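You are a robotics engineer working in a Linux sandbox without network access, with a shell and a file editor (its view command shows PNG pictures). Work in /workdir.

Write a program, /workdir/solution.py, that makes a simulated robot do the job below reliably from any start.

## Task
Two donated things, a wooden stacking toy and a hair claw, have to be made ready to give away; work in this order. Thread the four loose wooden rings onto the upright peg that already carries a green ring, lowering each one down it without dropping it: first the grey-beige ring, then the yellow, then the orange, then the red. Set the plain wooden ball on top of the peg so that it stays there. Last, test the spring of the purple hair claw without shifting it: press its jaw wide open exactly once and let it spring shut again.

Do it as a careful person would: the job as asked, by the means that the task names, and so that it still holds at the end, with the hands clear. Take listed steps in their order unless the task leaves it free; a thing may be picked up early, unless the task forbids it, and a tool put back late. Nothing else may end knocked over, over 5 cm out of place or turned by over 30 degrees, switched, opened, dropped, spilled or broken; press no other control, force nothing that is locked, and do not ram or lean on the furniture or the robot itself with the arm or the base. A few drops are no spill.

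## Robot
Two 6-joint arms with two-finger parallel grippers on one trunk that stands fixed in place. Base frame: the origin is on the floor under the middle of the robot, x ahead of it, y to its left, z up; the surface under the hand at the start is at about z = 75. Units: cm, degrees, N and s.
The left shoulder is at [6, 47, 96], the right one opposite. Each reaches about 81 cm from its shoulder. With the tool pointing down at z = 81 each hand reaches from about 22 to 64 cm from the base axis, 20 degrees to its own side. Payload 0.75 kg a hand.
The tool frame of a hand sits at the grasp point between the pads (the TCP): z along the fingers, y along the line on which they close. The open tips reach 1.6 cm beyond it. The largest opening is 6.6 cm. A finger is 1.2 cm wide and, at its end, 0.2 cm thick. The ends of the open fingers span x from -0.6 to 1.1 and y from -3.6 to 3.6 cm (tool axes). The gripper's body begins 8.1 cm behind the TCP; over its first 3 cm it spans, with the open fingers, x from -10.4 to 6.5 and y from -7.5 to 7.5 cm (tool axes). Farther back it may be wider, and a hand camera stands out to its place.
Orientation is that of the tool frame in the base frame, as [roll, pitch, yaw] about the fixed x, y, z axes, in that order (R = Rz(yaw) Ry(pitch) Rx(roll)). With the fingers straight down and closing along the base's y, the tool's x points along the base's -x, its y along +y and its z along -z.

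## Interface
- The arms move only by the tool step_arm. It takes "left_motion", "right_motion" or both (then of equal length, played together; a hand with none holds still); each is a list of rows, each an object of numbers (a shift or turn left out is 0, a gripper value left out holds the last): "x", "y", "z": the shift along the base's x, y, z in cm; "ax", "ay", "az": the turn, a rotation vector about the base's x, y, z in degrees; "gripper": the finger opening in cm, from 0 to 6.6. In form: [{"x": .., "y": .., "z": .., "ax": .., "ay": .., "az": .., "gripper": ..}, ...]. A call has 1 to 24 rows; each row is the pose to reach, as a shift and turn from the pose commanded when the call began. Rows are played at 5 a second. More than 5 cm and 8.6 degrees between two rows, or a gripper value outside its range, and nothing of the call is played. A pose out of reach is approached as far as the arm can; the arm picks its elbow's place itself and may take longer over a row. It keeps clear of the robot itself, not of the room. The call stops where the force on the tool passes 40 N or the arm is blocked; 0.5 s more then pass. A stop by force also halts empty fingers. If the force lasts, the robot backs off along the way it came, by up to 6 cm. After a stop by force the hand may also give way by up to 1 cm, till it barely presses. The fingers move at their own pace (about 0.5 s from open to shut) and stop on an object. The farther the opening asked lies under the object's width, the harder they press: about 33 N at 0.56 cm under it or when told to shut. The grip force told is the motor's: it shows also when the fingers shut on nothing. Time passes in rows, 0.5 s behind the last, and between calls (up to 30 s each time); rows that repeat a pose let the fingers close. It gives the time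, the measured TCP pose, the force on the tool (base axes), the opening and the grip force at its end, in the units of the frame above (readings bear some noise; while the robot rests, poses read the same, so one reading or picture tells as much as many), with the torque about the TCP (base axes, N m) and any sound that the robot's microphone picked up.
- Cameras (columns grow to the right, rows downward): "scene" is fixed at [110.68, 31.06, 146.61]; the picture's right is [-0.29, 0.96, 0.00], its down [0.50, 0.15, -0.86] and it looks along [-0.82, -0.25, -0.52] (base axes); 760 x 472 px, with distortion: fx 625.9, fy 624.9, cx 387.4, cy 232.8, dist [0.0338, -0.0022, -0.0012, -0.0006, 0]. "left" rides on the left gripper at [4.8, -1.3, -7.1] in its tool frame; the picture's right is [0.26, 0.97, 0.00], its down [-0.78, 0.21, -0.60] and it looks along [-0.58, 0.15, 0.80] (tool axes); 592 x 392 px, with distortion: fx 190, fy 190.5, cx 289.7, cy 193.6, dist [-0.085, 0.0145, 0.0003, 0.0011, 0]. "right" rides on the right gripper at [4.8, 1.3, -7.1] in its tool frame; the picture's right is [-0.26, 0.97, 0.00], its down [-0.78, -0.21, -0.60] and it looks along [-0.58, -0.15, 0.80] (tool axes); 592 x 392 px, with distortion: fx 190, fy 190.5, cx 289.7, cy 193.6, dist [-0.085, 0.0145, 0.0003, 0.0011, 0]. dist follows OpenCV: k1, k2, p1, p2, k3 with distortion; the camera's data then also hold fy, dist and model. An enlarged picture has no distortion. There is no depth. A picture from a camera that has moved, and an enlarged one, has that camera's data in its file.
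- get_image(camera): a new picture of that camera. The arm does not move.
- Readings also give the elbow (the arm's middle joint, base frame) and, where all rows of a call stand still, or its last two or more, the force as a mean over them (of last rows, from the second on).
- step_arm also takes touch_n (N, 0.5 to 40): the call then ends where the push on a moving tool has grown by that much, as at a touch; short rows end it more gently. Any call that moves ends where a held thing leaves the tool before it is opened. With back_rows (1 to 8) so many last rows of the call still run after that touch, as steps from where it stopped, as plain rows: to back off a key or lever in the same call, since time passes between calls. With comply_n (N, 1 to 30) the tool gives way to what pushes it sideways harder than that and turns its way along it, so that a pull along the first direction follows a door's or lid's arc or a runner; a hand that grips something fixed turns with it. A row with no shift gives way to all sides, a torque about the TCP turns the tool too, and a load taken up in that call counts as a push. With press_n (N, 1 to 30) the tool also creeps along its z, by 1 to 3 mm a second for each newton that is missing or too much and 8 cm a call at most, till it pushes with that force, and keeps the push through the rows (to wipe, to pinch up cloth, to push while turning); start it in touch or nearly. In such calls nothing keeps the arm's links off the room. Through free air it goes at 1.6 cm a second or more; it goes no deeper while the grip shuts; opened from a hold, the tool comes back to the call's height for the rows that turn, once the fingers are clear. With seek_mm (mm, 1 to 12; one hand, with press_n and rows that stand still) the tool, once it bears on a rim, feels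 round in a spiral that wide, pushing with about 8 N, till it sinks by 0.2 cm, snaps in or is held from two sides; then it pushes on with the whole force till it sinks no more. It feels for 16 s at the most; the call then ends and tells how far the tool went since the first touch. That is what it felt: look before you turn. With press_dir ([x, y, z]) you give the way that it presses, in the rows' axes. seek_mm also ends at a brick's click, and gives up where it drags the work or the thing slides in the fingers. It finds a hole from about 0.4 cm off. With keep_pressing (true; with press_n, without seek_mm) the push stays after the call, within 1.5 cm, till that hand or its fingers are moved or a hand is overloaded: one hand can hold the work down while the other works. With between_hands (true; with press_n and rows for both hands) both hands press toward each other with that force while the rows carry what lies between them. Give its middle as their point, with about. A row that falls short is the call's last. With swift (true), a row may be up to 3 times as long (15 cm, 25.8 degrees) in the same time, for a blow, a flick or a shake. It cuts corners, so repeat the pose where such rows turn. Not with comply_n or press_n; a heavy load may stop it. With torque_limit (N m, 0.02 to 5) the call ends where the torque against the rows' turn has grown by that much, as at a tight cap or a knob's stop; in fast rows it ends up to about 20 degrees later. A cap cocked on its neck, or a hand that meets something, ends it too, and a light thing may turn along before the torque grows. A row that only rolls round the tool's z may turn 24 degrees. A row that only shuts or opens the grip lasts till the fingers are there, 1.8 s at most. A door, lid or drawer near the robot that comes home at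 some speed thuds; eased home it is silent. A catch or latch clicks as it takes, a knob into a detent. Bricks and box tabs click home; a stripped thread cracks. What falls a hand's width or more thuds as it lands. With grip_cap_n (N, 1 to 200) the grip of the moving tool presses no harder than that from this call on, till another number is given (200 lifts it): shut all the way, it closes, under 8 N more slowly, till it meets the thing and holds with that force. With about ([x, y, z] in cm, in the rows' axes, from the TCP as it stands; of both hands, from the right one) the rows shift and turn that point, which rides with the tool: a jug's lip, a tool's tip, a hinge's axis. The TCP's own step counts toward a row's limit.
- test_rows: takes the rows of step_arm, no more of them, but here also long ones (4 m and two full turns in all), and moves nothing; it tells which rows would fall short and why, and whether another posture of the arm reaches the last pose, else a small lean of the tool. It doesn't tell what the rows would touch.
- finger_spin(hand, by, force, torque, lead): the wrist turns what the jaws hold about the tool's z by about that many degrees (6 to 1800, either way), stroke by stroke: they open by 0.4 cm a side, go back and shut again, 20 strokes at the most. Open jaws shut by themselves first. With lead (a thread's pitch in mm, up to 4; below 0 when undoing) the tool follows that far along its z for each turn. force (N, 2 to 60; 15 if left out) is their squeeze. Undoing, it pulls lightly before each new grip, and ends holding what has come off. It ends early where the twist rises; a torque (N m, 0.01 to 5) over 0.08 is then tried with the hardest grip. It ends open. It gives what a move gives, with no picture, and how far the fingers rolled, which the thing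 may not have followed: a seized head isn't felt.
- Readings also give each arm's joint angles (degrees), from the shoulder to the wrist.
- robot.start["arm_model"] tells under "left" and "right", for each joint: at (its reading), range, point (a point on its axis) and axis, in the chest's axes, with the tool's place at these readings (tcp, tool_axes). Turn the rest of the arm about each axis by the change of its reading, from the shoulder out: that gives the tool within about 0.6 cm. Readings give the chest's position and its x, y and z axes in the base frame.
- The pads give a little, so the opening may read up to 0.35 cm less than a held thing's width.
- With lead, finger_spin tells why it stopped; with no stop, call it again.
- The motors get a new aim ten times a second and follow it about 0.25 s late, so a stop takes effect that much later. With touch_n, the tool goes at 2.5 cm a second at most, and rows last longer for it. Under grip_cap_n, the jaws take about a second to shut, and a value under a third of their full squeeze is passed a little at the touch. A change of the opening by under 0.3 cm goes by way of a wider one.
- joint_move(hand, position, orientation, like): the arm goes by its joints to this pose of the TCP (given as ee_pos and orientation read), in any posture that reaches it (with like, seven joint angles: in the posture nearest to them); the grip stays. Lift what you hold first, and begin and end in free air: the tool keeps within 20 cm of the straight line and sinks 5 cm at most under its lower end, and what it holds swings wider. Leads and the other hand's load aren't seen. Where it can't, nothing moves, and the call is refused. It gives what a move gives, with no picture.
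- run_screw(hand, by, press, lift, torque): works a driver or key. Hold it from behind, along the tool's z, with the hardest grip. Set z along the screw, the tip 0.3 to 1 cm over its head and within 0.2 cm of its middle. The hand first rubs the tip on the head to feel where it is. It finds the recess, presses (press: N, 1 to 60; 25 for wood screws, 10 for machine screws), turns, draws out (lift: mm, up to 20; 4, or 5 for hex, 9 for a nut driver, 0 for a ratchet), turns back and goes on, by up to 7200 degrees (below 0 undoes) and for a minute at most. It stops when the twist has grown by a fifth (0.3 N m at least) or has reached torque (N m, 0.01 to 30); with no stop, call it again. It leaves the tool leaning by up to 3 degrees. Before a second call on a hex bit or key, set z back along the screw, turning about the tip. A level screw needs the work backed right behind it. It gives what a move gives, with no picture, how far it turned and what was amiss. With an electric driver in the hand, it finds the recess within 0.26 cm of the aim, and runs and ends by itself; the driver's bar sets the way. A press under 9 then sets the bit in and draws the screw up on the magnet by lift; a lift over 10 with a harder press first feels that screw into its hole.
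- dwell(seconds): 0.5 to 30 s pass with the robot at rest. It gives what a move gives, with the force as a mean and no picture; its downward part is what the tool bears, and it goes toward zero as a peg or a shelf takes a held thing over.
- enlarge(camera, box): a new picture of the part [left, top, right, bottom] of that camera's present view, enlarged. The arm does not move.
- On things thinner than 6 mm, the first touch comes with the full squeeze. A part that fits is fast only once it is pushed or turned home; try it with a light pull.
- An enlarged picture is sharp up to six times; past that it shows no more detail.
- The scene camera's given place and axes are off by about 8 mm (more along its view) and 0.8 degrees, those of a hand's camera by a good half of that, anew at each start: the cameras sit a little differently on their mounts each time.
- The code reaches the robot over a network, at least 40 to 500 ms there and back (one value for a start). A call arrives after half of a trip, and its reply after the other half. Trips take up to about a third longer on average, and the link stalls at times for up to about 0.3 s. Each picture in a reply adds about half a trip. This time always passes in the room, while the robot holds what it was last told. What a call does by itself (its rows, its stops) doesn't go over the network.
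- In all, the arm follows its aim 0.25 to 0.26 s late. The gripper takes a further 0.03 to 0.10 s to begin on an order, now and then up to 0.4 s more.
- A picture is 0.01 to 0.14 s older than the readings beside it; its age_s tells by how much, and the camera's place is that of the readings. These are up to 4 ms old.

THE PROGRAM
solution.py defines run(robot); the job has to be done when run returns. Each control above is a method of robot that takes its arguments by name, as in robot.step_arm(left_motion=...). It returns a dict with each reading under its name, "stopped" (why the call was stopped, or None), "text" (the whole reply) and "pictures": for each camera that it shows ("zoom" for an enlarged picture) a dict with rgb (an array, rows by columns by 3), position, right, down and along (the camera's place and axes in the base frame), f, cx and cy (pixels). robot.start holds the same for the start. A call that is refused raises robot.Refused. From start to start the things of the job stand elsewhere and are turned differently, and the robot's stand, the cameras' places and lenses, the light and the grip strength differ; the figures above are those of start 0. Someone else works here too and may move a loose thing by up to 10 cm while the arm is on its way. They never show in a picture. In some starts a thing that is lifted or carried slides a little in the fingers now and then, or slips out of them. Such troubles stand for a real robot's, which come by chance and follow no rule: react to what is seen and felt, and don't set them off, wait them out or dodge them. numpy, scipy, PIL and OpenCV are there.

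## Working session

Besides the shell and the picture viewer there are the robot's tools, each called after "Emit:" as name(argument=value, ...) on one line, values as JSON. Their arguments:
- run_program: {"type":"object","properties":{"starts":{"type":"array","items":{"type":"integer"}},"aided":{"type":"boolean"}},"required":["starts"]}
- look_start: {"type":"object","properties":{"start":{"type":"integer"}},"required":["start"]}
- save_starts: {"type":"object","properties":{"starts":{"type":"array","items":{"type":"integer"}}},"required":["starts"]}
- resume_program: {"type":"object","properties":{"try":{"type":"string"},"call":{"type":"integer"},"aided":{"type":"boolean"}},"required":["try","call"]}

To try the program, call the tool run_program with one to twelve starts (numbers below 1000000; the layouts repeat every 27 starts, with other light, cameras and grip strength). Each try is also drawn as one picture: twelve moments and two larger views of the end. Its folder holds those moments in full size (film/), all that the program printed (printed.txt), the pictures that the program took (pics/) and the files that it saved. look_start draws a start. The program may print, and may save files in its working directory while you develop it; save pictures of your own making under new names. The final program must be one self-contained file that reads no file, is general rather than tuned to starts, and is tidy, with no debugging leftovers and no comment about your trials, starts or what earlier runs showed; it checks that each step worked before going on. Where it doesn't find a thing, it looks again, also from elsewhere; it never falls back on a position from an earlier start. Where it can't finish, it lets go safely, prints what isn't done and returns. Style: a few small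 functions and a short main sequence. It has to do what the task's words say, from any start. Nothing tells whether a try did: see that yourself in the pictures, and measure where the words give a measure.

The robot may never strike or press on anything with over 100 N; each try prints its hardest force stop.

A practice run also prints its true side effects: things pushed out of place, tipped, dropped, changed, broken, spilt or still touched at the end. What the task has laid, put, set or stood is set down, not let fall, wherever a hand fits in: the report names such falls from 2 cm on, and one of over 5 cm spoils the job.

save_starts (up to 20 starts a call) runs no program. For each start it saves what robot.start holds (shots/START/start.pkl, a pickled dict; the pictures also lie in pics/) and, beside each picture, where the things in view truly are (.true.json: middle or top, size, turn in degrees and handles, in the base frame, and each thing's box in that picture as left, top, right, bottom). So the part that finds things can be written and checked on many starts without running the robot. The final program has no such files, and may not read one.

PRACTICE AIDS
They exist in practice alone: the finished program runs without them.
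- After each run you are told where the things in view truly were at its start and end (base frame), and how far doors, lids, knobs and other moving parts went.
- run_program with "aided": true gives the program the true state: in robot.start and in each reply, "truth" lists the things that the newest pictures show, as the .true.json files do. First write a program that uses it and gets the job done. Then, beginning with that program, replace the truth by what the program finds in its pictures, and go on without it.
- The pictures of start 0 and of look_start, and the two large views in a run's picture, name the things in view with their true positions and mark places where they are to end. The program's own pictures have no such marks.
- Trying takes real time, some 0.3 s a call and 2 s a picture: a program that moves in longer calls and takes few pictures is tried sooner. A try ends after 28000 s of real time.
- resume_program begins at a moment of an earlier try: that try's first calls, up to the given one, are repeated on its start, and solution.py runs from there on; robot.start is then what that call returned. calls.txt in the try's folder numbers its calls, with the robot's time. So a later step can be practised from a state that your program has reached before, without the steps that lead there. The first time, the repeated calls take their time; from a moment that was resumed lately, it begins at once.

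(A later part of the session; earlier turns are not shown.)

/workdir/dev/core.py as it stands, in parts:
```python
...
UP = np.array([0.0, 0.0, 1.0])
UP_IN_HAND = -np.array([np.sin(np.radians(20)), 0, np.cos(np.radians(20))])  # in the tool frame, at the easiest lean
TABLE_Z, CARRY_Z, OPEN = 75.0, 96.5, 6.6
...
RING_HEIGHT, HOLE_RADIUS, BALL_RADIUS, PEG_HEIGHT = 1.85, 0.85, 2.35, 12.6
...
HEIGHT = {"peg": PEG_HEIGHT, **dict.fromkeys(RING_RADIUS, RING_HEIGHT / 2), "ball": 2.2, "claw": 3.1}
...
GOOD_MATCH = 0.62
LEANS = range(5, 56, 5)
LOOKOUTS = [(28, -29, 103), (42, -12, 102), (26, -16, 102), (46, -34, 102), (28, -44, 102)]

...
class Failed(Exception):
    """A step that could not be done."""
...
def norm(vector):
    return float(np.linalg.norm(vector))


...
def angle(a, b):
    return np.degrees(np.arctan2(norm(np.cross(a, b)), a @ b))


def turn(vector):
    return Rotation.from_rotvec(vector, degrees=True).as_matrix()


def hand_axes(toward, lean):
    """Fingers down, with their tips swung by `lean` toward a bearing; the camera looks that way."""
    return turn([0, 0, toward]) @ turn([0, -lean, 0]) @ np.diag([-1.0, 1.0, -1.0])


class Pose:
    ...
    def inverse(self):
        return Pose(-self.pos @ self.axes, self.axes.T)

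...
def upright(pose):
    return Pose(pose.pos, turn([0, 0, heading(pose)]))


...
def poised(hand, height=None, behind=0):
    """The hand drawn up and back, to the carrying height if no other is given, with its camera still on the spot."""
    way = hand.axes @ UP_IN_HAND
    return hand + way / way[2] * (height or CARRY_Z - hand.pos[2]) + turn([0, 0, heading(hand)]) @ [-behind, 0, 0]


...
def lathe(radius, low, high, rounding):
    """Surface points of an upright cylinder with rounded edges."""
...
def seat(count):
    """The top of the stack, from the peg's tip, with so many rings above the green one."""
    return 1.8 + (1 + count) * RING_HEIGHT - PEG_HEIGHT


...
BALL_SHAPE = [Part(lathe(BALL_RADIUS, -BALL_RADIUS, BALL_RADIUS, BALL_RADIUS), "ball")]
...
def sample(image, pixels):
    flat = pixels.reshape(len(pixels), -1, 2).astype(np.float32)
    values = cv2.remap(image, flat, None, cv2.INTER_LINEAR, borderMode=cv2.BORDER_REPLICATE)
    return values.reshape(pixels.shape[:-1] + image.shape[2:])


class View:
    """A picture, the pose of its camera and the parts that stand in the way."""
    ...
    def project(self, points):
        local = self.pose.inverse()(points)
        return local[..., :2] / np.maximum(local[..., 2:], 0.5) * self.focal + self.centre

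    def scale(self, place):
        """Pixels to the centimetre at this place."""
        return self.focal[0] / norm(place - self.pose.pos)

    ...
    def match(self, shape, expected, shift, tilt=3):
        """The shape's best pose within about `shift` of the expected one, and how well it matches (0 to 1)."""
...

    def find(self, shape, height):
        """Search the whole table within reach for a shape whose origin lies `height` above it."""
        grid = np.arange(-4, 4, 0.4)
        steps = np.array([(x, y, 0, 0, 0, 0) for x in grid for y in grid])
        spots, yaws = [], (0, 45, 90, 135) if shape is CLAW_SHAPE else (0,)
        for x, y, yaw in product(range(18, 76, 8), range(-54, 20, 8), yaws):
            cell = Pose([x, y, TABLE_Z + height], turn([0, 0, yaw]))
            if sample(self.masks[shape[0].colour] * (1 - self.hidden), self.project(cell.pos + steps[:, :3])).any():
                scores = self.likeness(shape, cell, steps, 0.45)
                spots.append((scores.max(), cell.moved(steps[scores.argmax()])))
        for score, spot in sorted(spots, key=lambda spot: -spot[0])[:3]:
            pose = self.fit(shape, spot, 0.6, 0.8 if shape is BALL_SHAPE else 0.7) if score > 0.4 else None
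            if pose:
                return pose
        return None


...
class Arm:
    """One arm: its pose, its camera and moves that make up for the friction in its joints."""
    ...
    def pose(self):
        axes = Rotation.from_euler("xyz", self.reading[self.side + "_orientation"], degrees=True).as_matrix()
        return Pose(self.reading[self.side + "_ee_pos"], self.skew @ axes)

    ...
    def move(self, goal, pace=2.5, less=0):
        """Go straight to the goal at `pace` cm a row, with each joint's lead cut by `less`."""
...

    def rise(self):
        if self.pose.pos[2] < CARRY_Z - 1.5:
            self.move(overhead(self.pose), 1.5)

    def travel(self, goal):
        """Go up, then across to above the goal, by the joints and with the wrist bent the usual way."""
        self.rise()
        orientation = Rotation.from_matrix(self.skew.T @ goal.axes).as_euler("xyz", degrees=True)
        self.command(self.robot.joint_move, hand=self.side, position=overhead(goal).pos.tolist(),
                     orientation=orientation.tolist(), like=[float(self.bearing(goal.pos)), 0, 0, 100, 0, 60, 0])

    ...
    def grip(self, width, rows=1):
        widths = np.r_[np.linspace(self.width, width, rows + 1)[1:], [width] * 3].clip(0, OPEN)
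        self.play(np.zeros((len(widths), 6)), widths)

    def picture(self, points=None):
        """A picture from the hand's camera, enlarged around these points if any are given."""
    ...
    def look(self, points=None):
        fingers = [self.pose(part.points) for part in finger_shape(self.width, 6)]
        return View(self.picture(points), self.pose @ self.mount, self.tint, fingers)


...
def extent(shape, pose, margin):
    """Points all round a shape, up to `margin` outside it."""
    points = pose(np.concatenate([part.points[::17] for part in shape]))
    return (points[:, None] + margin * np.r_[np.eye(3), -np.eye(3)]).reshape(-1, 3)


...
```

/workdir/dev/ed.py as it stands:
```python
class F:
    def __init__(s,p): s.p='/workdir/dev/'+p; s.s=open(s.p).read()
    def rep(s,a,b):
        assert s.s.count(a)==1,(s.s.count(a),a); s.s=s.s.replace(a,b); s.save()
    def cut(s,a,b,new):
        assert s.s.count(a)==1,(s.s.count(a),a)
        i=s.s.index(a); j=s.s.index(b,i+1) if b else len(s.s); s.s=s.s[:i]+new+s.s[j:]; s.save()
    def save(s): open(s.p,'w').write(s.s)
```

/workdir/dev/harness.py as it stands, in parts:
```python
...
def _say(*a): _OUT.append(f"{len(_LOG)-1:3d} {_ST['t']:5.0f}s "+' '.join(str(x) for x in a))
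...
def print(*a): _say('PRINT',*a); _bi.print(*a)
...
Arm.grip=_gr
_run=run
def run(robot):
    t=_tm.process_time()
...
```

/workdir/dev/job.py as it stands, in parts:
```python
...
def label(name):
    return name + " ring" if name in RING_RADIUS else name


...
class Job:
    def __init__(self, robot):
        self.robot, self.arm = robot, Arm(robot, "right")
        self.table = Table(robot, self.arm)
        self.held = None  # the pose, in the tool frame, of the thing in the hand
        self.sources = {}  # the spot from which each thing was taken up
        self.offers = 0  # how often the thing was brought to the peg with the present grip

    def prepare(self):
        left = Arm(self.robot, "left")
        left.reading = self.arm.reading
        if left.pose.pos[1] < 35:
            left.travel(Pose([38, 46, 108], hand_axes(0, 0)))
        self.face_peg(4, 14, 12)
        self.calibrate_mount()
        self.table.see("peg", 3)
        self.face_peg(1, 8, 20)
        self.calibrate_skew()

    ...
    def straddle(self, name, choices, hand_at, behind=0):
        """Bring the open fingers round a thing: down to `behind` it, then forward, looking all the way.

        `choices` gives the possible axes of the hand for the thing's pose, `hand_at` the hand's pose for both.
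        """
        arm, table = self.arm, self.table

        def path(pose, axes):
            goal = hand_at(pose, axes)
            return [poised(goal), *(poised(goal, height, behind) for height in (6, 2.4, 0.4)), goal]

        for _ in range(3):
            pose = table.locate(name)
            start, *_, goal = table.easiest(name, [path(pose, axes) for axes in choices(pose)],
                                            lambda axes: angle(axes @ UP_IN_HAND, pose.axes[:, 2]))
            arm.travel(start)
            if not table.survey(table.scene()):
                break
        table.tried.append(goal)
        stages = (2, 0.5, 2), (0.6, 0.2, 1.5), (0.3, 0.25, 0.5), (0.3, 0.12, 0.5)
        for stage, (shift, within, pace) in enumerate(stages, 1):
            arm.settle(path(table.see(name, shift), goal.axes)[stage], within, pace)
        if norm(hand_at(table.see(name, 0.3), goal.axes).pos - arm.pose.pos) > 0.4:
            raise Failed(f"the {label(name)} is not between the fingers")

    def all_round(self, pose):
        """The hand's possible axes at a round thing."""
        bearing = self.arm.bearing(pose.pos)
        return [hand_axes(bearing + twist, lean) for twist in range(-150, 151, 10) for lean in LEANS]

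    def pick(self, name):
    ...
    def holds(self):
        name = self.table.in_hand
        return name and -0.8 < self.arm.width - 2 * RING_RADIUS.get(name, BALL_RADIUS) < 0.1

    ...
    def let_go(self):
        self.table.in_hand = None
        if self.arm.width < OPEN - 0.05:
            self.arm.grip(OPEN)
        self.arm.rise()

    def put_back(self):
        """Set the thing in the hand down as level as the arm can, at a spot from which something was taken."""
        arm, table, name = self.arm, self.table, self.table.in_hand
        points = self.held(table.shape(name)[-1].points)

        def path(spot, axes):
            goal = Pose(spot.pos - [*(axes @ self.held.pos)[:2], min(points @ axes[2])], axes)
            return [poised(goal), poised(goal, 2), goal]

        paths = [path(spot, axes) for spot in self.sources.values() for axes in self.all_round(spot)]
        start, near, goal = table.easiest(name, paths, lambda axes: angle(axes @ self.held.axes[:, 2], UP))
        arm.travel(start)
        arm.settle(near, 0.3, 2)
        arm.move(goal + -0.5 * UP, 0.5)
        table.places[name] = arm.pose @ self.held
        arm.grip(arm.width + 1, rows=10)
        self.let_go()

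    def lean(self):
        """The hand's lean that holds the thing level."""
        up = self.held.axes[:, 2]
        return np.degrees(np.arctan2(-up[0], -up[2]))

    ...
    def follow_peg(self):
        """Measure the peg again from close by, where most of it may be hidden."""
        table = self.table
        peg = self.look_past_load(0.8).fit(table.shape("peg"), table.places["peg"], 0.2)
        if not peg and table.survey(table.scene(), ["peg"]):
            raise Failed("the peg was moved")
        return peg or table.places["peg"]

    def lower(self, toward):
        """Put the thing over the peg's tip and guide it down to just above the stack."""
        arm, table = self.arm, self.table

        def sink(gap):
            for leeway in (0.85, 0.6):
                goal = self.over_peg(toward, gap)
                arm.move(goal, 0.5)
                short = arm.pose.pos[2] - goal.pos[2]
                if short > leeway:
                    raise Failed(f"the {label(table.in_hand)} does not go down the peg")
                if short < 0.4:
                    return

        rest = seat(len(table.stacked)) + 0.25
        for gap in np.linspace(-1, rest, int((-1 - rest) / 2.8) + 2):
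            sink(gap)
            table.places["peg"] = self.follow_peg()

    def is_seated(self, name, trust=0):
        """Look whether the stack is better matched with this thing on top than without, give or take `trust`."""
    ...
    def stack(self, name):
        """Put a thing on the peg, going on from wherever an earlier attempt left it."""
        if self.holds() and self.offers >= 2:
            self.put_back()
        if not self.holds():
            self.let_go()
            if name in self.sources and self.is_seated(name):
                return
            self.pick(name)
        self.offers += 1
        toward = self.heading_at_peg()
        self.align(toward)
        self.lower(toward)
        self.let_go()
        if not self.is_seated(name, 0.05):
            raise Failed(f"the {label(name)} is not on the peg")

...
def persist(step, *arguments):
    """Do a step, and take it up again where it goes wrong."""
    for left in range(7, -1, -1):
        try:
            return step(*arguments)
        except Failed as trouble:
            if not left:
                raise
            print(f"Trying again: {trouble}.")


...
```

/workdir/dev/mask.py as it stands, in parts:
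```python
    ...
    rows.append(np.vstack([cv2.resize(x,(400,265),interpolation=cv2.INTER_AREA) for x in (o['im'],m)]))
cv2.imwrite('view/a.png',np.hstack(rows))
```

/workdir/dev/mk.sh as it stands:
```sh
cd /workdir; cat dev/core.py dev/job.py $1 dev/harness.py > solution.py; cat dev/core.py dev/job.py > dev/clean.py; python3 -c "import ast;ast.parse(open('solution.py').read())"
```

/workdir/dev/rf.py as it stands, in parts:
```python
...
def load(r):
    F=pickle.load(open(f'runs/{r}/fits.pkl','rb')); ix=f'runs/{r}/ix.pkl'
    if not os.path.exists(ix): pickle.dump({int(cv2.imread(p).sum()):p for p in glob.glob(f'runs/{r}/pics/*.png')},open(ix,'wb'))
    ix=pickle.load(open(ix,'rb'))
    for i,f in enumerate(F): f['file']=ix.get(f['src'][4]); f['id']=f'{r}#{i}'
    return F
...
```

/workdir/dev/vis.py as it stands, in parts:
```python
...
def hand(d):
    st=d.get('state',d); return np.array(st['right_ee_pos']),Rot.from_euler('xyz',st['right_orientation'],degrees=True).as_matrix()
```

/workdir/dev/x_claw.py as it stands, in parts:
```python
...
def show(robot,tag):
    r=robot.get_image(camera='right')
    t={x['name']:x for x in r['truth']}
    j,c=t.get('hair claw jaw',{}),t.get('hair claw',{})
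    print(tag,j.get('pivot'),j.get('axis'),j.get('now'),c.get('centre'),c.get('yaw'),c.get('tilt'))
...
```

```bash
cd /workdir/dev && python3 - <<'E'
from ed import F
j=F('job.py'); c=F('core.py')
j.rep('''        arm.move(goal + -0.5 * UP, 0.5)
''','''        arm.move(goal + 0.3 * UP, 0.5)
        arm.touch_down()
''')
j.rep('''        arm.grip(arm.width + 1, rows=10)
''','''        arm.grip(OPEN, rows=16)
''')
j.rep('''    def all_round(self, pose):
        """The hand's possible axes at a round thing."""
        bearing = self.arm.bearing(pose.pos)
        return [hand_axes(bearing + twist, lean) for twist in range(-150, 151, 10) for lean in LEANS]
''','''    def all_round(self, pose, leans=LEANS):
        """The hand's possible axes at a round thing. To right a tilted one, it may lean either way."""
        leans = ANY_LEAN if angle(pose.axes[:, 2], UP) > 30 else leans
        return [hand_axes(self.arm.bearing(pose.pos) + twist, lean) for twist in range(-150, 151, 10) for lean in leans]
''')
j.rep('for axes in self.all_round(spot)]','for axes in self.all_round(spot, ANY_LEAN)]')
j.rep('''        self.robot, self.arm = robot, Arm(robot, "right")
        self.table''','''        self.arm, self.left = Arm(robot, "right"), Arm(robot, "left")
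        self.table''')
j.rep('''    def prepare(self):
        left = Arm(self.robot, "left")
        left.reading = self.arm.reading
        if left.pose.pos[1] < 35:
            left.travel(Pose([38, 46, 108], hand_axes(0, 0)))
''','''    def park_left(self):
        if self.left.pose.pos[1] < 35:
            self.left.travel(Pose([38, 46, 108], hand_axes(0, 0)))

    def prepare(self):
        self.park_left()
''')
j.rep('''    def lean(self):
''','''    def find_hole(self):
        """Turn the ball in the hand before both hands' cameras until its hole shows. Gives its axes in the hand."""
        arm, left, place = self.arm, self.left, np.array([36, -16, 110])
        toward = left.bearing(place)
        for twist, onlooker in ((0, left), (0, arm), (90, left), (180, left), (270, left)):
            arm.travel(Pose(place, hand_axes(toward + twist, 0)))
            left.travel(Pose(place, hand_axes(toward, 85)) @ Pose([10, -2, -12]))
            expected = arm.pose @ self.held
            view = onlooker.look(extent(BALL_SHAPE, expected, 4))
            axes = view.hole_axes(view.match(BALL_SHAPE, expected, 2 if onlooker is left else 0.4)[0].pos)
            if axes is not None:
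                return arm.pose.axes.T @ axes
        return turn([90, 0, 0])  # under a finger

    def check_hole(self):
        """Make sure that the ball was taken up from its hole. If it had rolled, set it down again, nearer upright."""
        try:
            axes = self.find_hole()
        finally:
            self.park_left()
        if angle(axes[:, 2], self.held.axes[:, 2]) > 30:
            self.held.axes = axes
            self.put_back()
            raise Failed("the ball's hole did not face down")

    def lean(self):
''')
j.rep('''        self.offers += 1
''','''        self.offers += 1
        if name == "ball":
            self.check_hole()
''')
j.rep('range(7, -1, -1)','range(9, -1, -1)')
c.rep('''LEANS = range(5, 56, 5)
''','''LEANS, ANY_LEAN = range(5, 56, 5), range(-40, 56, 5)
''')
c.rep('''    way = hand.axes @ UP_IN_HAND
''','''    way = hand.axes @ UP_IN_HAND if hand.axes[2, 0] < 0 else UP
''')
c.rep('''    def rise(self):
''','''    def touch_down(self):
        """Sink by small steps until the hand goes no lower."""
        for _ in range(6):
            start = self.pose
            self.move(start + -0.7 * UP, 0.4)
            if start.pos[2] - self.pose.pos[2] < 0.2:
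                return

    def rise(self):
''')
c.rep('''    def find(self, shape, height):
''','''    def hole_axes(self, ball):
        """The axes of the ball at this place, from the dark disc of its hole, or None where that does not show."""
        axes, sight = Rotation.random(6000, 0).as_matrix(), ball - self.pose.pos
        axes = axes[axes[:, :, 2] @ sight > BALL_RADIUS + 0.2 * norm(sight)]
        circles = (lathe(radius, z, z, 0) @ axes.transpose(0, 2, 1) for radius, z in ((0.5, -2.2), (1.05, -2.05)))
        inside, outside = (sample(self.hsv, self.project(ball + circle))[..., 2] + 0.05 for circle in circles)
        shade = np.percentile(inside / outside, 85, axis=1)
        return axes[shade.argmin()] if shade.min() < 0.8 else None

    def find(self, shape, height):
''')
E
cd .. && sh dev/mk.sh && cat > dev/hb.py <<'E'
import sys; sys.path.insert(0,'dev')
from rf import *
ims=[]
_p=np.percentile
for r in sys.argv[1:]:
    F=load(r)
    for d in pickle.load(open(f'runs/{r}/data.pkl','rb')):
        f=F[d['fit']]; v=view(f); c=f['got'][0]; u=v.project(c); s=v.scale(c)*3.3
        im=v.rgb[...,::-1].copy(); a=S.angle(d['hole'],v.pose.pos-c)
        K=[]
        def pp(*a,**k): K.append(_p(*a,**k)); return K[-1]
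        np.percentile=pp; ax=v.hole_axes(c); np.percentile=_p
        if ax is not None: cv2.circle(im,tuple(int(x) for x in v.project(c-2.2*ax[:,2])),4,(0,255,0),-1)
        im=cv2.resize(cv2.getRectSubPix(im,(int(2*s),int(2*s)),tuple(u)),(170,170),interpolation=cv2.INTER_AREA)
        h=v.hsv[int(u[1]-s*.5):int(u[1]+s*.5),int(u[0]-s*.5):int(u[0]+s*.5)].reshape(-1,3); h=h[(h[:,1]>.3)&(h[:,2]>.3)]
        cv2.putText(im,f"{d['side'][0]} {a:.0f} {K[-1].min():.2f} h{_p(h[:,0],5):.0f}-{_p(h[:,0],95):.0f}",(2,164),0,.5,(255,255,0),1); ims.append(im)
while len(ims)%10: ims.append(ims[0]*0)
cv2.imwrite('view/a.png',np.vstack([np.hstack(ims[i:i+10]) for i in range(0,len(ims),10)]))
E
python3 dev/hb.py 033_start0 033_start4 033_start22
```

```text
(no output)
```

View /workdir/view/a.png

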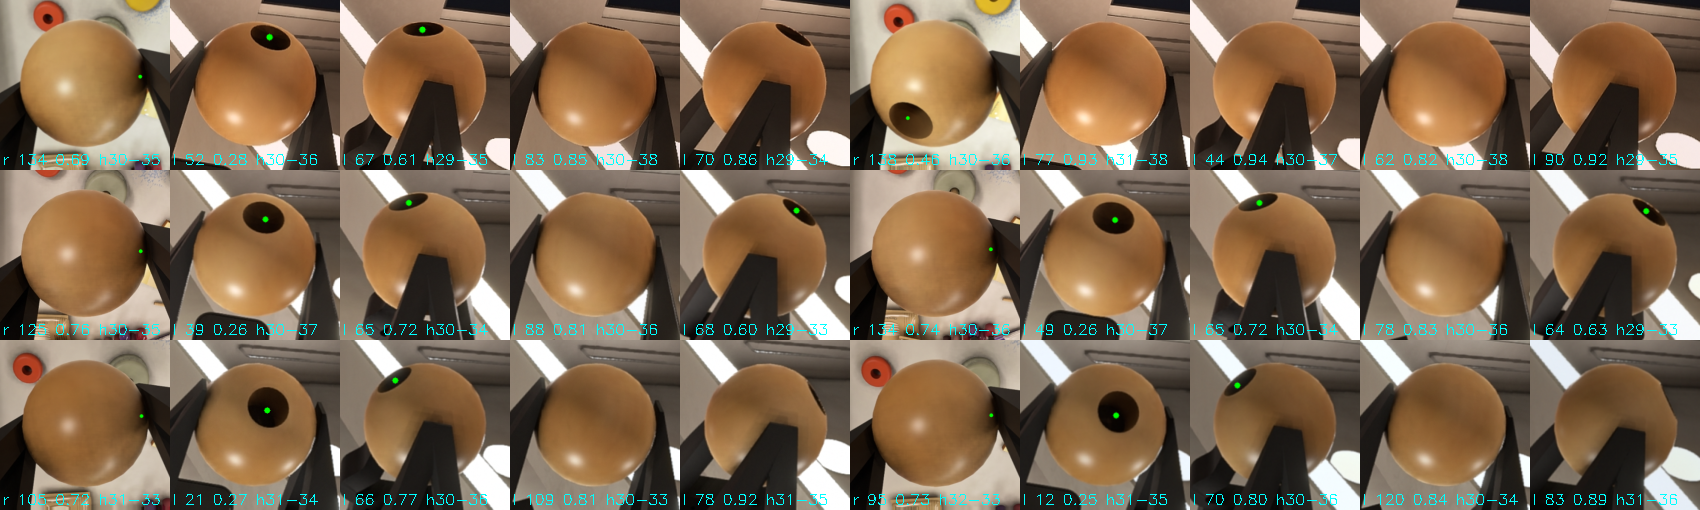

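```bash
cd /workdir && cat > dev/hb2.py <<'E'
import sys; sys.path.insert(0,'dev')
from rf import *
from clean import *
D=[]
for r in ['033_start0','033_start4','033_start22']:
    F=load(r)
    for d in pickle.load(open(f'runs/{r}/data.pkl','rb')):
        f=F[d['fit']]; v=view(f); c=f['got'][0]; a=S.angle(d['hole'],v.pose.pos-c)
        if r=='033_start0' and d['cyc']: a=40 if d['side']=='right' else 120
        D.append((a,v,c))
D.sort(key=lambda d:d[0]); print(' '*26,' '.join(f'{d[0]:3.0f}' for d in D))
A=Rotation.random(20000,0).as_matrix()
for ri,zi,ro,zo,pc in [(.5,2.2,1.05,2.05,85),(.65,2.2,.95,2.12,75),(.65,2.2,.95,2.12,85),(.65,2.2,.95,2.12,65),(.7,2.2,.92,2.15,75),(.6,2.2,.9,2.15,75),(.65,2.2,.9,2.2,70)]:
    out=[]
    for a,v,ball in D:
        sight=ball-v.pose.pos; axes=A[A[:,:,2]@sight>2.35+.2*norm(sight)]
        i,o=(sample(v.hsv,v.project(ball+lathe(r,-z,-z,0)[:96]@axes.transpose(0,2,1)))[...,2]+.05 for r,z in((ri,zi),(ro,zo)))
        out.append(np.percentile(i/o,pc,axis=1).min())
    print(f'{str((ri,zi,ro,zo,pc)):26}',' '.join(f'{x*100:3.0f}' for x in out))
E
python3 dev/hb2.py
```

```text
                            12  21  39  40  49  52  64  65  65  66  67  68  70  70  78  78  83  83  88  95 105 109 120 120 120 120 120 125 134 134
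(0.5, 2.2, 1.05, 2.05, 85)  24  26  26  45  26  28  62  72  72  73  61  58  79  76  82  92  84  89  81  73  72  81  84  92  94  82  92  71  72  64
(0.65, 2.2, 0.95, 2.12, 75)  32  32  30  52  31  30  43  61  61  55  41  55  94  59  88  93  89  91  88  82  84  89  87  94  94  84  95  82  82  79
(0.65, 2.2, 0.95, 2.12, 85)  35  35  33  53  34  31  75  77  77  73  67  74  95  80  93  95  92  94  90  86  87  93  93  96  97  91  95  84  86  82
(0.65, 2.2, 0.95, 2.12, 65)  30  29  29  51  29  29  35  55  49  49  35  39  59  43  87  68  82  57  87  80  81  75  81  93  47  82  49  80  81  76
(0.7, 2.2, 0.92, 2.15, 75)  40  39  42  54  42  36  65  62  63  66  51  71  95  61  92  95  92  93  91  87  88  92  90  96  96  88  95  87  88  85
(0.6, 2.2, 0.9, 2.15, 75)   29  29  28  49  28  27  36  56  55  52  33  41  81  53  92  93  88  91  89  84  84  89  88  95  95  85  94  82  85  79
(0.65, 2.2, 0.9, 2.2, 70)   31  31  29  52  30  28  50  41  42  44  32  58  62  41  92  92  91  90  92  90  93  91  93  96  89  90  89  87  87  81
```

```bash
cd /workdir/dev && python3 - <<'E'
from ed import F
j=F('job.py'); c=F('core.py')
c.cut('        axes, sight = Rotation.random(6000','    def find(self, shape, height):','''        axes, sight = Rotation.random(20000, 0).as_matrix(), ball - self.pose.pos
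        axes = axes[axes[:, :, 2] @ sight > BALL_RADIUS + 0.2 * norm(sight)]
        rims = (ball + (lathe(radius, 0, 0, 0) - HEIGHT["ball"] * UP) @ axes.transpose(0, 2, 1) for radius in (0.65, 0.9))
        inside, outside = (sample(self.hsv, self.project(rim))[..., 2] + 0.05 for rim in rims)
        shade = np.percentile(inside / outside, 73, axis=1)
        return axes[shade.argmin()] if shade.min() < 0.72 else None

''')
j.rep('''        for twist, onlooker in ((0, left), (0, arm), (90, left), (180, left), (270, left)):
            arm.travel(Pose(place, hand_axes(toward + twist, 0)))
''','''        for twist, lean, onlooker in ((0, -15, left), (90, 0, arm), (90, 0, left), (180, -15, left), (270, 0, left)):
            arm.travel(Pose(place, hand_axes(toward + twist, lean)))
''')
h=F('harness.py')
h.rep('''_run=run
''','''_hole=View.hole_axes
def _ho(self,ball):
    K=[]; p=np.percentile
    def pp(*a,**k): K.append(p(*a,**k)); return K[-1]
    np.percentile=pp; r=_hole(self,ball); np.percentile=p
    _say('HOLE shade',round(float(K[-1].min()),2),'view',r is not None and round(angle(r[:,2],ball-self.pose.pos)),'tilt',r is not None and round(angle(r[:,2],UP)),'true',_ST['truth'].get('ball',{}).get('tilt')); return r
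View.hole_axes=_ho
_fh=Job.find_hole
def _fh2(self):
    r=_fh(self); _say('HOLE off by',round(angle(r[:,2],self.held.axes[:,2])),'in hand',-r[:,2]); return r
Job.find_hole=_fh2
_lo=Job.lower
def _lo2(self,t):
    _lo(self,t); n=self.table.in_hand
    _say('OFFSET',n,self.table.places['peg'].inverse()((self.arm.pose@self.held)(-HEIGHT[n]*UP))-seat(len(self.table.stacked))*UP,'pegtilt',round(angle(self.table.places['peg'].axes[:,2],UP),1))
Job.lower=_lo2
_run=run
''')
E
cat > x_tilt.py <<'E'

# dev only: let the ball roll once before the real attempt
_pick=Job.pick; _once=[]
def _pk2(self,name):
    _pick(self,name)
    if name=='ball' and not _once:
        _once.append(1); arm=self.arm
        rng=np.random.default_rng(int(self.table.lens['f']*10)); a=rng.uniform(0,360)
        self.held.axes=self.held.axes@turn([0,0,a])@turn([0,60,0])
        keep=self.sources; self.sources={'ball':Pose(keep['ball'].pos*.6+.4*keep['yellow'].pos)}; td=arm.touch_down; arm.touch_down=lambda:None
        self.put_back(); del arm.touch_down; self.sources=keep; del keep['ball']; self.table.places['ball']=upright(self.table.places['ball']); self.table.tried=[]
        _say('TEST begins'); raise Failed('test')
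Job.pick=_pk2
_td=Arm.touch_down
def _td2(self):
    _td(self); self.picture(); t=_ST['truth'].get('ball',{}); _say('TILT before',t.get('tilt'),t.get('centre'),self.reading['right_wrist_force'])
Arm.touch_down=_td2
_pb=Job.put_back
def _pb2(self):
    _pb(self); self.arm.picture(); t=_ST['truth'].get('ball',{}); _say('TILT after',t.get('tilt'),t.get('centre'))
Job.put_back=_pb2
E
cd .. && sh dev/mk.sh dev/x_tilt.py
```

```text
(no output)
```

Emit:
run_program(starts=[40,41,42,43], aided=true)

```text
start 40: the program ran to its end; ended at 525 s after 269 calls; force stops 0; side effects: none; picture: runs/035_start40/film.png
truly, at the start (base frame, cm): stacking ring middle [62.0, -18.1, 75.9], turned 129.0 degrees; stacking peg middle [39.0, -23.0, 81.3], turned -90.0 degrees; stacking ring middle [40.8, -12.9, 75.9], turned -45.0 degrees; stacking ring middle [26.7, -39.5, 75.9], turned -12.0 degrees; stacking ring middle [24.6, -27.1, 75.9], turned -32.0 degrees; wooden ball middle [56.4, 4.4, 77.2], turned -108.0 degrees; hair claw jaw middle [35.8, 0.0, 76.7], turned to -0.0 degrees (shut 0.0, open 60.0); hair claw middle [33.4, 0.0, 77.2], turned -90.0 degrees; stacking ring middle [39.0, -23.0, 77.7], turned -90.0 degrees; gift box lid middle [54.9, 27.0, 83.9], turned -88.0 degrees
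truly, at the end (base frame, cm): stacking ring middle [38.8, -23.0, 79.6], turned 124.0 degrees; stacking peg middle [38.9, -23.1, 81.3], turned -90.0 degrees; stacking ring middle [38.8, -23.1, 81.4], turned 46.0 degrees; stacking ring middle [38.8, -23.1, 83.3], turned -97.0 degrees; stacking ring middle [38.7, -23.0, 85.1], turned -153.0 degrees; wooden ball middle [38.8, -23.1, 88.3], turned -77.0 degrees; hair claw jaw middle [36.0, 0.1, 76.7], turned to -0.0 degrees (shut 0.0, open 60.0); hair claw middle [33.6, 0.1, 77.2], turned -90.0 degrees; stacking ring middle [38.9, -23.1, 77.7], turned -90.0 degrees; gift box lid middle [54.9, 27.0, 83.9], turned -88.0 degrees; packing card middle [47.0, 59.0, 75.0], turned -90.0 degrees; gift box middle [54.9, 27.0, 79.8], turned -88.0 degrees; rubber stamp middle [57.0, 65.0, 78.9], turned -90.0 degrees; song book middle [56.1, -33.0, 75.6], turned -102.0 degrees
truly, parts that move: hair claw jaw turns from 0 (shut) to 60 (open) degrees: -0 at the start, -0 to 60 on the way, -0 at the end; rear wheels turns from 0 (shut) to 360 (open) degrees: -0 at the start, -0 to -0 on the way, -0 at the end; front wheels turns from 0 (shut) to 360 (open) degrees: -0 at the start, -0 to -0 on the way, -0 at the end
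Trying again: the grey-beige ring is not where it was.
Trying again: test.

start 41: the program ran to its end; ended at 454 s after 300 calls; force stops 0; side effects: none; picture: runs/035_start41/film.png
truly, at the start (base frame, cm): stacking ring middle [45.4, -16.4, 75.9], turned -32.0 degrees; stacking peg middle [34.0, -23.0, 81.3], turned -90.0 degrees; stacking ring middle [35.6, -12.9, 75.9], turned 118.0 degrees; stacking ring middle [30.6, -34.1, 75.9], turned -162.0 degrees; stacking ring middle [25.2, -21.2, 75.9], turned 105.0 degrees; wooden ball middle [37.6, 0.6, 77.2], turned -48.0 degrees; hair claw jaw middle [30.8, 0.0, 76.7], turned to -0.0 degrees (shut 0.0, open 60.0); hair claw middle [28.4, 0.0, 77.2], turned -90.0 degrees; stacking ring middle [34.0, -23.0, 77.7], turned -90.0 degrees; nail polish bottle cap middle [48.1, -56.7, 79.5], turned -90.0 degrees; nail polish bottle cap middle [52.3, -55.5, 79.5], turned -90.0 degrees; nail polish bottle cap middle [47.5, -59.7, 79.5], turned -90.0 degrees; nail polish bottle cap middle [50.8, -58.2, 79.5], turned -90.0 degrees; nail polish bottle cap middle [45.1, -61.8, 79.5], turned -90.0 degrees; gift box lid middle [49.9, 27.0, 83.9], turned -88.0 degrees; song book middle [51.1, -33.0, 75.6], turned -102.0 degrees
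truly, at the end (base frame, cm): stacking ring middle [34.1, -23.2, 79.6], turned -77.0 degrees; stacking peg middle [34.1, -23.0, 81.3], turned -90.0 degrees; stacking ring middle [34.2, -23.2, 81.4], turned -21.0 degrees; stacking ring middle [34.2, -23.2, 83.3], turned 111.0 degrees; stacking ring middle [34.1, -23.2, 85.1], turned 10.0 degrees; wooden ball middle [34.1, -23.1, 88.3], turned -4.0 degrees; hair claw jaw middle [30.7, 0.0, 76.7], turned to -0.0 degrees (shut 0.0, open 60.0); hair claw middle [28.2, 0.0, 77.2], turned -90.0 degrees; stacking ring middle [34.1, -23.1, 77.7], turned -90.0 degrees; gift box lid middle [49.9, 27.0, 83.9], turned -88.0 degrees; packing card middle [42.0, 59.0, 75.0], turned -90.0 degrees; ink pad middle [54.0, 55.0, 75.8], turned -90.0 degrees; gift box middle [49.9, 27.0, 79.8], turned -88.0 degrees; rubber stamp middle [52.0, 65.0, 78.9], turned -90.0 degrees; kitchen scale tare button middle [63.4, 51.5, 76.9], slid to -0.0 (shut 0.0, open 0.2); song book middle [51.1, -33.0, 75.6], turned -102.0 degrees
truly, parts that move: hair claw jaw turns from 0 (shut) to 60 (open) degrees: -0 at the start, -0 to 60 on the way, -0 at the end; kitchen scale tare button slides from 0 (shut) to 2 (open) mm: -0 at the start, -0 to -0 on the way, -0 at the end; rear wheels turns from 0 (shut) to 360 (open) degrees: -0 at the start, -0 to -0 on the way, -0 at the end; front wheels turns from 0 (shut) to 360 (open) degrees: -0 at the start, -0 to -0 on the way, -0 at the end
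Trying again: the yellow ring is not where it was.
Trying again: test.

start 42: the program ran to its end; ended at 442 s after 262 calls; force stops 0; side effects: none; picture: runs/035_start42/film.png
truly, at the start (base frame, cm): stacking ring middle [61.3, -17.2, 75.9], turned -33.0 degrees; stacking peg middle [44.0, -23.0, 81.3], turned -90.0 degrees; stacking ring middle [47.0, -11.3, 75.9], turned 166.0 degrees; stacking ring middle [44.9, -31.8, 75.9], turned 155.0 degrees; stacking ring middle [33.4, -26.4, 75.9], turned 93.0 degrees; wooden ball middle [52.6, 2.3, 77.2], turned -150.0 degrees; hair claw jaw middle [40.8, 0.0, 76.7], turned to -0.0 degrees (shut 0.0, open 60.0); hair claw middle [38.4, 0.0, 77.2], turned -90.0 degrees; stacking ring middle [44.0, -23.0, 77.7], turned -90.0 degrees; nail polish bottle cap middle [58.1, -56.7, 79.5], turned -90.0 degrees; nail polish bottle cap middle [55.1, -61.8, 79.5], turned -90.0 degrees; nail polish bottle cap middle [52.7, -63.9, 79.5], turned -90.0 degrees; nail polish bottle cap middle [57.5, -59.7, 79.5], turned -90.0 degrees; rice cake bag middle [38.6, -63.9, 76.4], turned -167.0 degrees; nail polish bottle cap middle [62.3, -55.5, 79.5], turned -90.0 degrees; nail polish bottle cap middle [60.8, -58.2, 79.5], turned -90.0 degrees
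truly, at the end (base frame, cm): stacking ring middle [44.0, -23.3, 79.6], turned -50.0 degrees; stacking peg middle [44.0, -23.1, 81.3], turned -90.0 degrees; stacking ring middle [43.9, -23.3, 81.4], turned 158.0 degrees; stacking ring middle [44.0, -23.2, 83.3], turned 106.0 degrees; stacking ring middle [43.9, -23.3, 85.1], turned 160.0 degrees; wooden ball middle [44.0, -23.2, 88.3], turned -164.0 degrees; hair claw jaw middle [40.9, 0.2, 76.7], turned to -0.0 degrees (shut 0.0, open 60.0); hair claw middle [38.5, 0.2, 77.2], turned -91.0 degrees; stacking ring middle [44.0, -23.1, 77.7], turned -90.0 degrees; gift box lid middle [59.9, 27.0, 83.9], turned -88.0 degrees; packing card middle [52.0, 59.0, 75.0], turned -90.0 degrees; gift box middle [59.9, 27.0, 79.8], turned -88.0 degrees; ink pad middle [64.0, 55.0, 75.8], turned -90.0 degrees; rubber stamp middle [62.0, 65.0, 78.9], turned -90.0 degrees; song book middle [61.1, -33.0, 75.6], turned -102.0 degrees
truly, parts that move: hair claw jaw turns from 0 (shut) to 60 (open) degrees: -0 at the start, -0 to 60 on the way, -0 at the end; rear wheels turns from 0 (shut) to 360 (open) degrees: -0 at the start, -0 to -0 on the way, -0 at the end; front wheels turns from 0 (shut) to 360 (open) degrees: -0 at the start, -0 to -0 on the way, -0 at the end
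Trying again: test.

start 43: the program ran to its end; ended at 475 s after 261 calls; force stops 0; side effects: none; picture: runs/035_start43/film.png
truly, at the start (base frame, cm): stacking ring middle [55.6, -16.0, 75.9], turned 154.0 degrees; stacking peg middle [44.6, -24.6, 81.3], turned -98.0 degrees; stacking ring middle [47.0, -13.0, 75.9], turned -90.0 degrees; stacking ring middle [44.4, -32.9, 75.9], turned -84.0 degrees; stacking ring middle [34.7, -28.0, 75.9], turned 8.0 degrees; wooden ball middle [62.3, -4.9, 77.2], turned 147.0 degrees; hair claw jaw middle [40.8, 0.0, 76.7], turned to -0.0 degrees (shut 0.0, open 60.0); packing card middle [52.0, 59.0, 75.0], turned -90.0 degrees; gift box lid middle [59.9, 27.0, 83.9], turned -88.0 degrees; ink pad middle [64.0, 55.0, 75.8], turned -90.0 degrees; gift box middle [59.9, 27.0, 79.8], turned -88.0 degrees; rubber stamp middle [62.0, 65.0, 78.9], turned -90.0 degrees; stacking ring middle [44.6, -24.6, 77.7], turned -98.0 degrees; kitchen scale tare button middle [73.4, 51.5, 76.9], slid to -0.0 (shut 0.0, open 0.2)
truly, at the end (base frame, cm): stacking ring middle [44.4, -24.7, 79.6], turned -168.0 degrees; stacking peg middle [44.5, -24.6, 81.3], turned -98.0 degrees; stacking ring middle [44.3, -24.6, 81.4], turned -100.0 degrees; stacking ring middle [44.3, -24.6, 83.3], turned -136.0 degrees; stacking ring middle [44.3, -24.6, 85.1], turned 67.0 degrees; wooden ball middle [44.4, -24.6, 88.3], turned 94.0 degrees; hair claw jaw middle [41.1, 0.0, 76.7], turned to -0.0 degrees (shut 0.0, open 60.0); hair claw middle [38.7, 0.0, 77.2], turned -90.0 degrees; stacking ring middle [44.5, -24.6, 77.7], turned -98.0 degrees; gift box lid middle [59.9, 27.0, 83.9], turned -88.0 degrees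; packing card middle [52.0, 59.0, 75.0], turned -90.0 degrees; gift box middle [59.9, 27.0, 79.8], turned -88.0 degrees; ink pad middle [64.0, 55.0, 75.8], turned -90.0 degrees; rubber stamp middle [62.0, 65.0, 78.9], turned -90.0 degrees; song book middle [61.1, -33.0, 75.6], turned -102.0 degrees
truly, parts that move: hair claw jaw turns from 0 (shut) to 60 (open) degrees: -0 at the start, -0 to 60 on the way, -0 at the end; kitchen scale tare button slides from 0 (shut) to 2 (open) mm: -0 at the start, -0 to -0 on the way, -0 at the end; rear wheels turns from 0 (shut) to 360 (open) degrees: -0 at the start, -0 to -0 on the way, -0 at the end; front wheels turns from 0 (shut) to 360 (open) degrees: -0 at the start, -0 to -0 on the way, -0 at the end
Trying again: test.
```

```bash
cd /workdir && for s in 40 41 42 43; do echo == $s; sed -n '/> pick ball/,$p' runs/035_start$s/out.txt | grep -E 'TILT|PRINT|HOLE|< pick|Trace|OFFSET|!! [^N]' | sed -E 's/ +/ /g' | cut -c1-100; done
```

```text
== 40
206 403s TILT after 0 [50.1, -3.0, 77.2]
206 403s PRINT Trying again: test.
225 438s < pick None at [49.57 -3.88 95.35] lean 24 w 4.31
228 444s HOLE shade 0.36 view 23 tilt 36 true 38
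228 444s HOLE off by 6 in hand [ 0.37 -0.08 0.93]
245 477s OFFSET ball [-0.07 -0.14 0.15] pegtilt 1.2
== 41
243 355s TILT after 0 [38.3, -7.0, 77.2]
243 355s PRINT Trying again: test.
260 381s < pick None at [38.46 -5.4 96.18] lean 20 w 4.45
263 387s HOLE shade 0.32 view 28 tilt 35 true 34
263 387s HOLE off by 2 in hand [ 0.34 -0.03 0.94]
278 414s OFFSET ball [-0.13 0.09 0.14] pegtilt 2.1
== 42
197 334s TILT after 0 [50.0, -3.4, 77.2]
197 334s PRINT Trying again: test.
219 367s < pick None at [49.09 -3.13 96.59] lean 25 w 4.49
222 373s HOLE shade 0.36 view 24 tilt 38 true 37
222 373s HOLE off by 3 in hand [ 0.39 -0.03 0.92]
235 398s OFFSET ball [-0.1 0.01 0.24] pegtilt 1.3
== 43
196 358s TILT after 0 [57.2, -8.0, 77.2]
196 358s PRINT Trying again: test.
216 393s < pick None at [56.67 -8.75 95.94] lean 25 w 4.39
219 399s HOLE shade 0.31 view 23 tilt 40 true 39
219 399s HOLE off by 1 in hand [ 0.43 -0.02 0.9 ]
238 434s OFFSET ball [-0.03 -0.07 0.2 ] pegtilt 2.7
```

```bash
cd /workdir && for s in 40 41 42 43; do echo == $s; sed -n '/> pick ball/,$p' runs/035_start$s/out.txt | sed -n '1,/TEST/p' | grep -E 'put_back|let_go|grip|!!' | sed -E 's/ +/ /g' | cut -c1-140; done; python3 - <<'E'
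import pickle,numpy as np
for s in (40,41,42,43):
    L=pickle.load(open(f'/workdir/runs/035_start{s}/log.pkl','rb')); print(np.random.default_rng(int(L[0][2]['pictures']['scene']['f']*10)).uniform(0,360))
E
grep -h OFFSET runs/035*/out.txt | sed -E 's/ +/ /g'
```

```text
== 40
183 347s !! None ['right hand would fall short: row 9 (row 9: joint 2 at its end (1 is at the shoulder); short by 0.3 cm and 0.0 degrees; no
197 377s grip (0,) 4.36 32.5 [56.65 3.91 77.65]
198 382s > put_back
199 382s !! None ['every row is in reach']
203 397s grip (6.6,) 6.45 0.0 [50.5 -3.31 78.25]
203 397s > let_go
204 398s grip (6.6,) 6.45 0.0 [50.51 -3.29 78.27]
205 403s < let_go None at [51.02 -2.96 96.2 ] lean 55 w 6.45
206 403s < put_back None at [51.02 -2.96 96.2 ] lean 55 w 6.45
== 41
218 302s !! None ['every row is in reach']
233 331s grip (0,) 4.36 22.6 [37.53 1.92 78.17]
234 335s > put_back
235 335s !! None ['every row is in reach']
240 350s grip (6.6,) 6.47 0.1 [39.3 -5.08 78.71]
240 350s > let_go
241 351s grip (6.6,) 6.47 0.2 [39.3 -5.07 78.71]
242 355s < let_go None at [39.58 -4.79 95.83] lean 0 w 6.47
243 355s < put_back None at [39.58 -4.79 95.83] lean 0 w 6.47
== 42
173 286s !! None ['every row is in reach']
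186 309s grip (0,) 4.49 20.4 [52.13 3.15 77.9 ]
187 313s > put_back
188 313s !! None ['every row is in reach']
194 328s grip (6.6,) 6.37 0.1 [50. -2.16 79.06]
194 328s > let_go
195 330s grip (6.6,) 6.37 0.1 [50.02 -2.15 79.09]
196 334s < let_go None at [50.42 -1.72 96.3 ] lean 25 w 6.37
197 334s < put_back None at [50.42 -1.72 96.3 ] lean 25 w 6.37
== 43
170 301s !! None ['every row is in reach']
186 332s grip (0,) 4.34 32.1 [62.59 -5.2 78.14]
187 336s > put_back
188 336s !! None ['every row is in reach']
193 352s grip (6.6,) 6.45 0.1 [56.3 -8.63 78.51]
193 352s > let_go
194 354s grip (6.6,) 6.45 0.0 [56.3 -8.62 78.53]
195 358s < let_go None at [56.75 -7.97 96.49] lean 55 w 6.45
196 358s < put_back None at [56.75 -7.97 96.49] lean 55 w 6.45
82.02096544501086
260.7230416929511
274.5475066829131
53.258760389305465
 66 113s OFFSET grey-beige [-0.13 -0.07 0.02] pegtilt 2.2
106 194s OFFSET yellow [-0.14 -0.11 0.08] pegtilt 0.6
139 263s OFFSET orange [-0.09 -0.05 0.22] pegtilt 0.1
178 338s OFFSET red [-0.19 -0.07 0.13] pegtilt 0.5
245 477s OFFSET ball [-0.07 -0.14 0.15] pegtilt 1.2
 51 76s OFFSET grey-beige [-0.03 -0.14 0.05] pegtilt 1.9
 97 161s OFFSET yellow [ 0.02 -0.14 0.28] pegtilt 1.0
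131 224s OFFSET orange [-0.02 -0.21 0.1 ] pegtilt 0.8
213 293s OFFSET red [-0.21 -0.01 0.27] pegtilt 2.9
278 414s OFFSET ball [-0.13 0.09 0.14] pegtilt 2.1
 54 78s OFFSET grey-beige [-0.06 -0.19 0.24] pegtilt 1.2
 98 152s OFFSET yellow [-0.13 -0.16 0.28] pegtilt 0.8
135 217s OFFSET orange [-0.02 -0.12 0.07] pegtilt 1.9
168 277s OFFSET red [-0.14 -0.01 0.24] pegtilt 1.7
235 398s OFFSET ball [-0.1 0.01 0.24] pegtilt 1.3
 52 81s OFFSET grey-beige [-0.08 -0.1 0.15] pegtilt 0.9
 88 145s OFFSET yellow [-0.22 -0.01 0.27] pegtilt 0.4
126 217s OFFSET orange [-0.14 0.01 0.22] pegtilt 1.0
165 292s OFFSET red [-0.04 -0.07 0.35] pegtilt 1.7
238 434s OFFSET ball [-0.03 -0.07 0.2 ] pegtilt 2.7
```

```bash
cd /workdir/dev && python3 - <<'E'
from ed import F
j=F('job.py'); c=F('core.py')
j.rep('''        arm.grip(OPEN, rows=16)
''','')
j.rep('''            table.places["peg"] = self.follow_peg()

''','''            table.places["peg"] = peg = self.follow_peg()
            if norm((arm.pose @ self.held)(-HEIGHT[name] * UP) - peg(gap * UP)) > 0.9:
                raise Failed(f"the {label(name)} has not gone over the peg")

''')
j.rep('''        arm, table = self.arm, self.table

        def sink(gap):''','''        arm, table, name = self.arm, self.table, self.table.in_hand

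        def sink(gap):''')
j.rep('f"the {label(table.in_hand)} does not go down the peg"','f"the {label(name)} does not go down the peg"')
h=F('harness.py')
h.cut('_lo=Job.lower','_run=run','''_op=Job.over_peg
def _op2(self,t,gap,*a): _ST['gap']=gap; return _op(self,t,gap,*a)
Job.over_peg=_op2
_fpg=Job.follow_peg
def _fpg2(self):
    peg=_fpg(self); n=self.table.in_hand
    if 'lower' in [f.name for f in _tb.extract_stack()]:
        o=(self.arm.pose@self.held)(-HEIGHT[n]*UP)-peg(_ST['gap']*UP); _say('OFFSET',round(norm(o),2),n,round(_ST['gap'],1),o,'pegtilt',round(angle(peg.axes[:,2],UP),1))
    return peg
Job.follow_peg=_fpg2
''')
E
cat > x_tilt.py <<'E'

# dev only: let the ball roll before the real attempt
_hap=Job.heading_at_peg; _once=[]
def _hap2(self):
    if self.table.in_hand=='ball' and not _once:
        _once.append(1); arm=self.arm
        rng=np.random.default_rng(int(self.table.lens['f']*10)); spot=Pose(self.sources['ball'].pos*.6+.4*self.sources['yellow'].pos)
        for k in range(2):
            self.held.axes=self.held.axes@turn([0,rng.uniform(40,60),0])
            if self.lean()>20: self.held.axes=self.held.axes@turn([0,-100,0])
            keep=self.sources; self.sources={'ball':spot}; arm.touch_down=lambda:None; tw=rng.uniform(-140,140); ar=self.all_round
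            self.all_round=lambda p,l:[a for a in ar(p,l) if rng.random()<.15]
            self.put_back(); del arm.touch_down,self.all_round; self.sources=keep; self.table.places['ball']=upright(self.table.places['ball']); self.table.tried=[]
            _say('TEST begins')
            def step():
                if not self.holds(): self.let_go(); self.pick('ball')
                self.check_hole()
            persist(step)
    return _hap(self)
Job.heading_at_peg=_hap2
_td=Arm.touch_down
def _td2(self):
    _td(self); self.picture(); t=_ST['truth'].get('ball',{}); _say('TILT before',t.get('tilt'),t.get('centre'),self.reading['right_wrist_force'],'lean',round(-np.degrees(np.arcsin(self.pose.axes[2,0]))),'twist',round(self.twist(self.pose)))
Arm.touch_down=_td2
_pb=Job.put_back
def _pb2(self):
    _pb(self); self.arm.picture(); t=_ST['truth'].get('ball',{}); _say('TILT after',t.get('tilt'),t.get('centre'))
Job.put_back=_pb2
E
cd .. && sh dev/mk.sh dev/x_tilt.py
```

```text
(no output)
```

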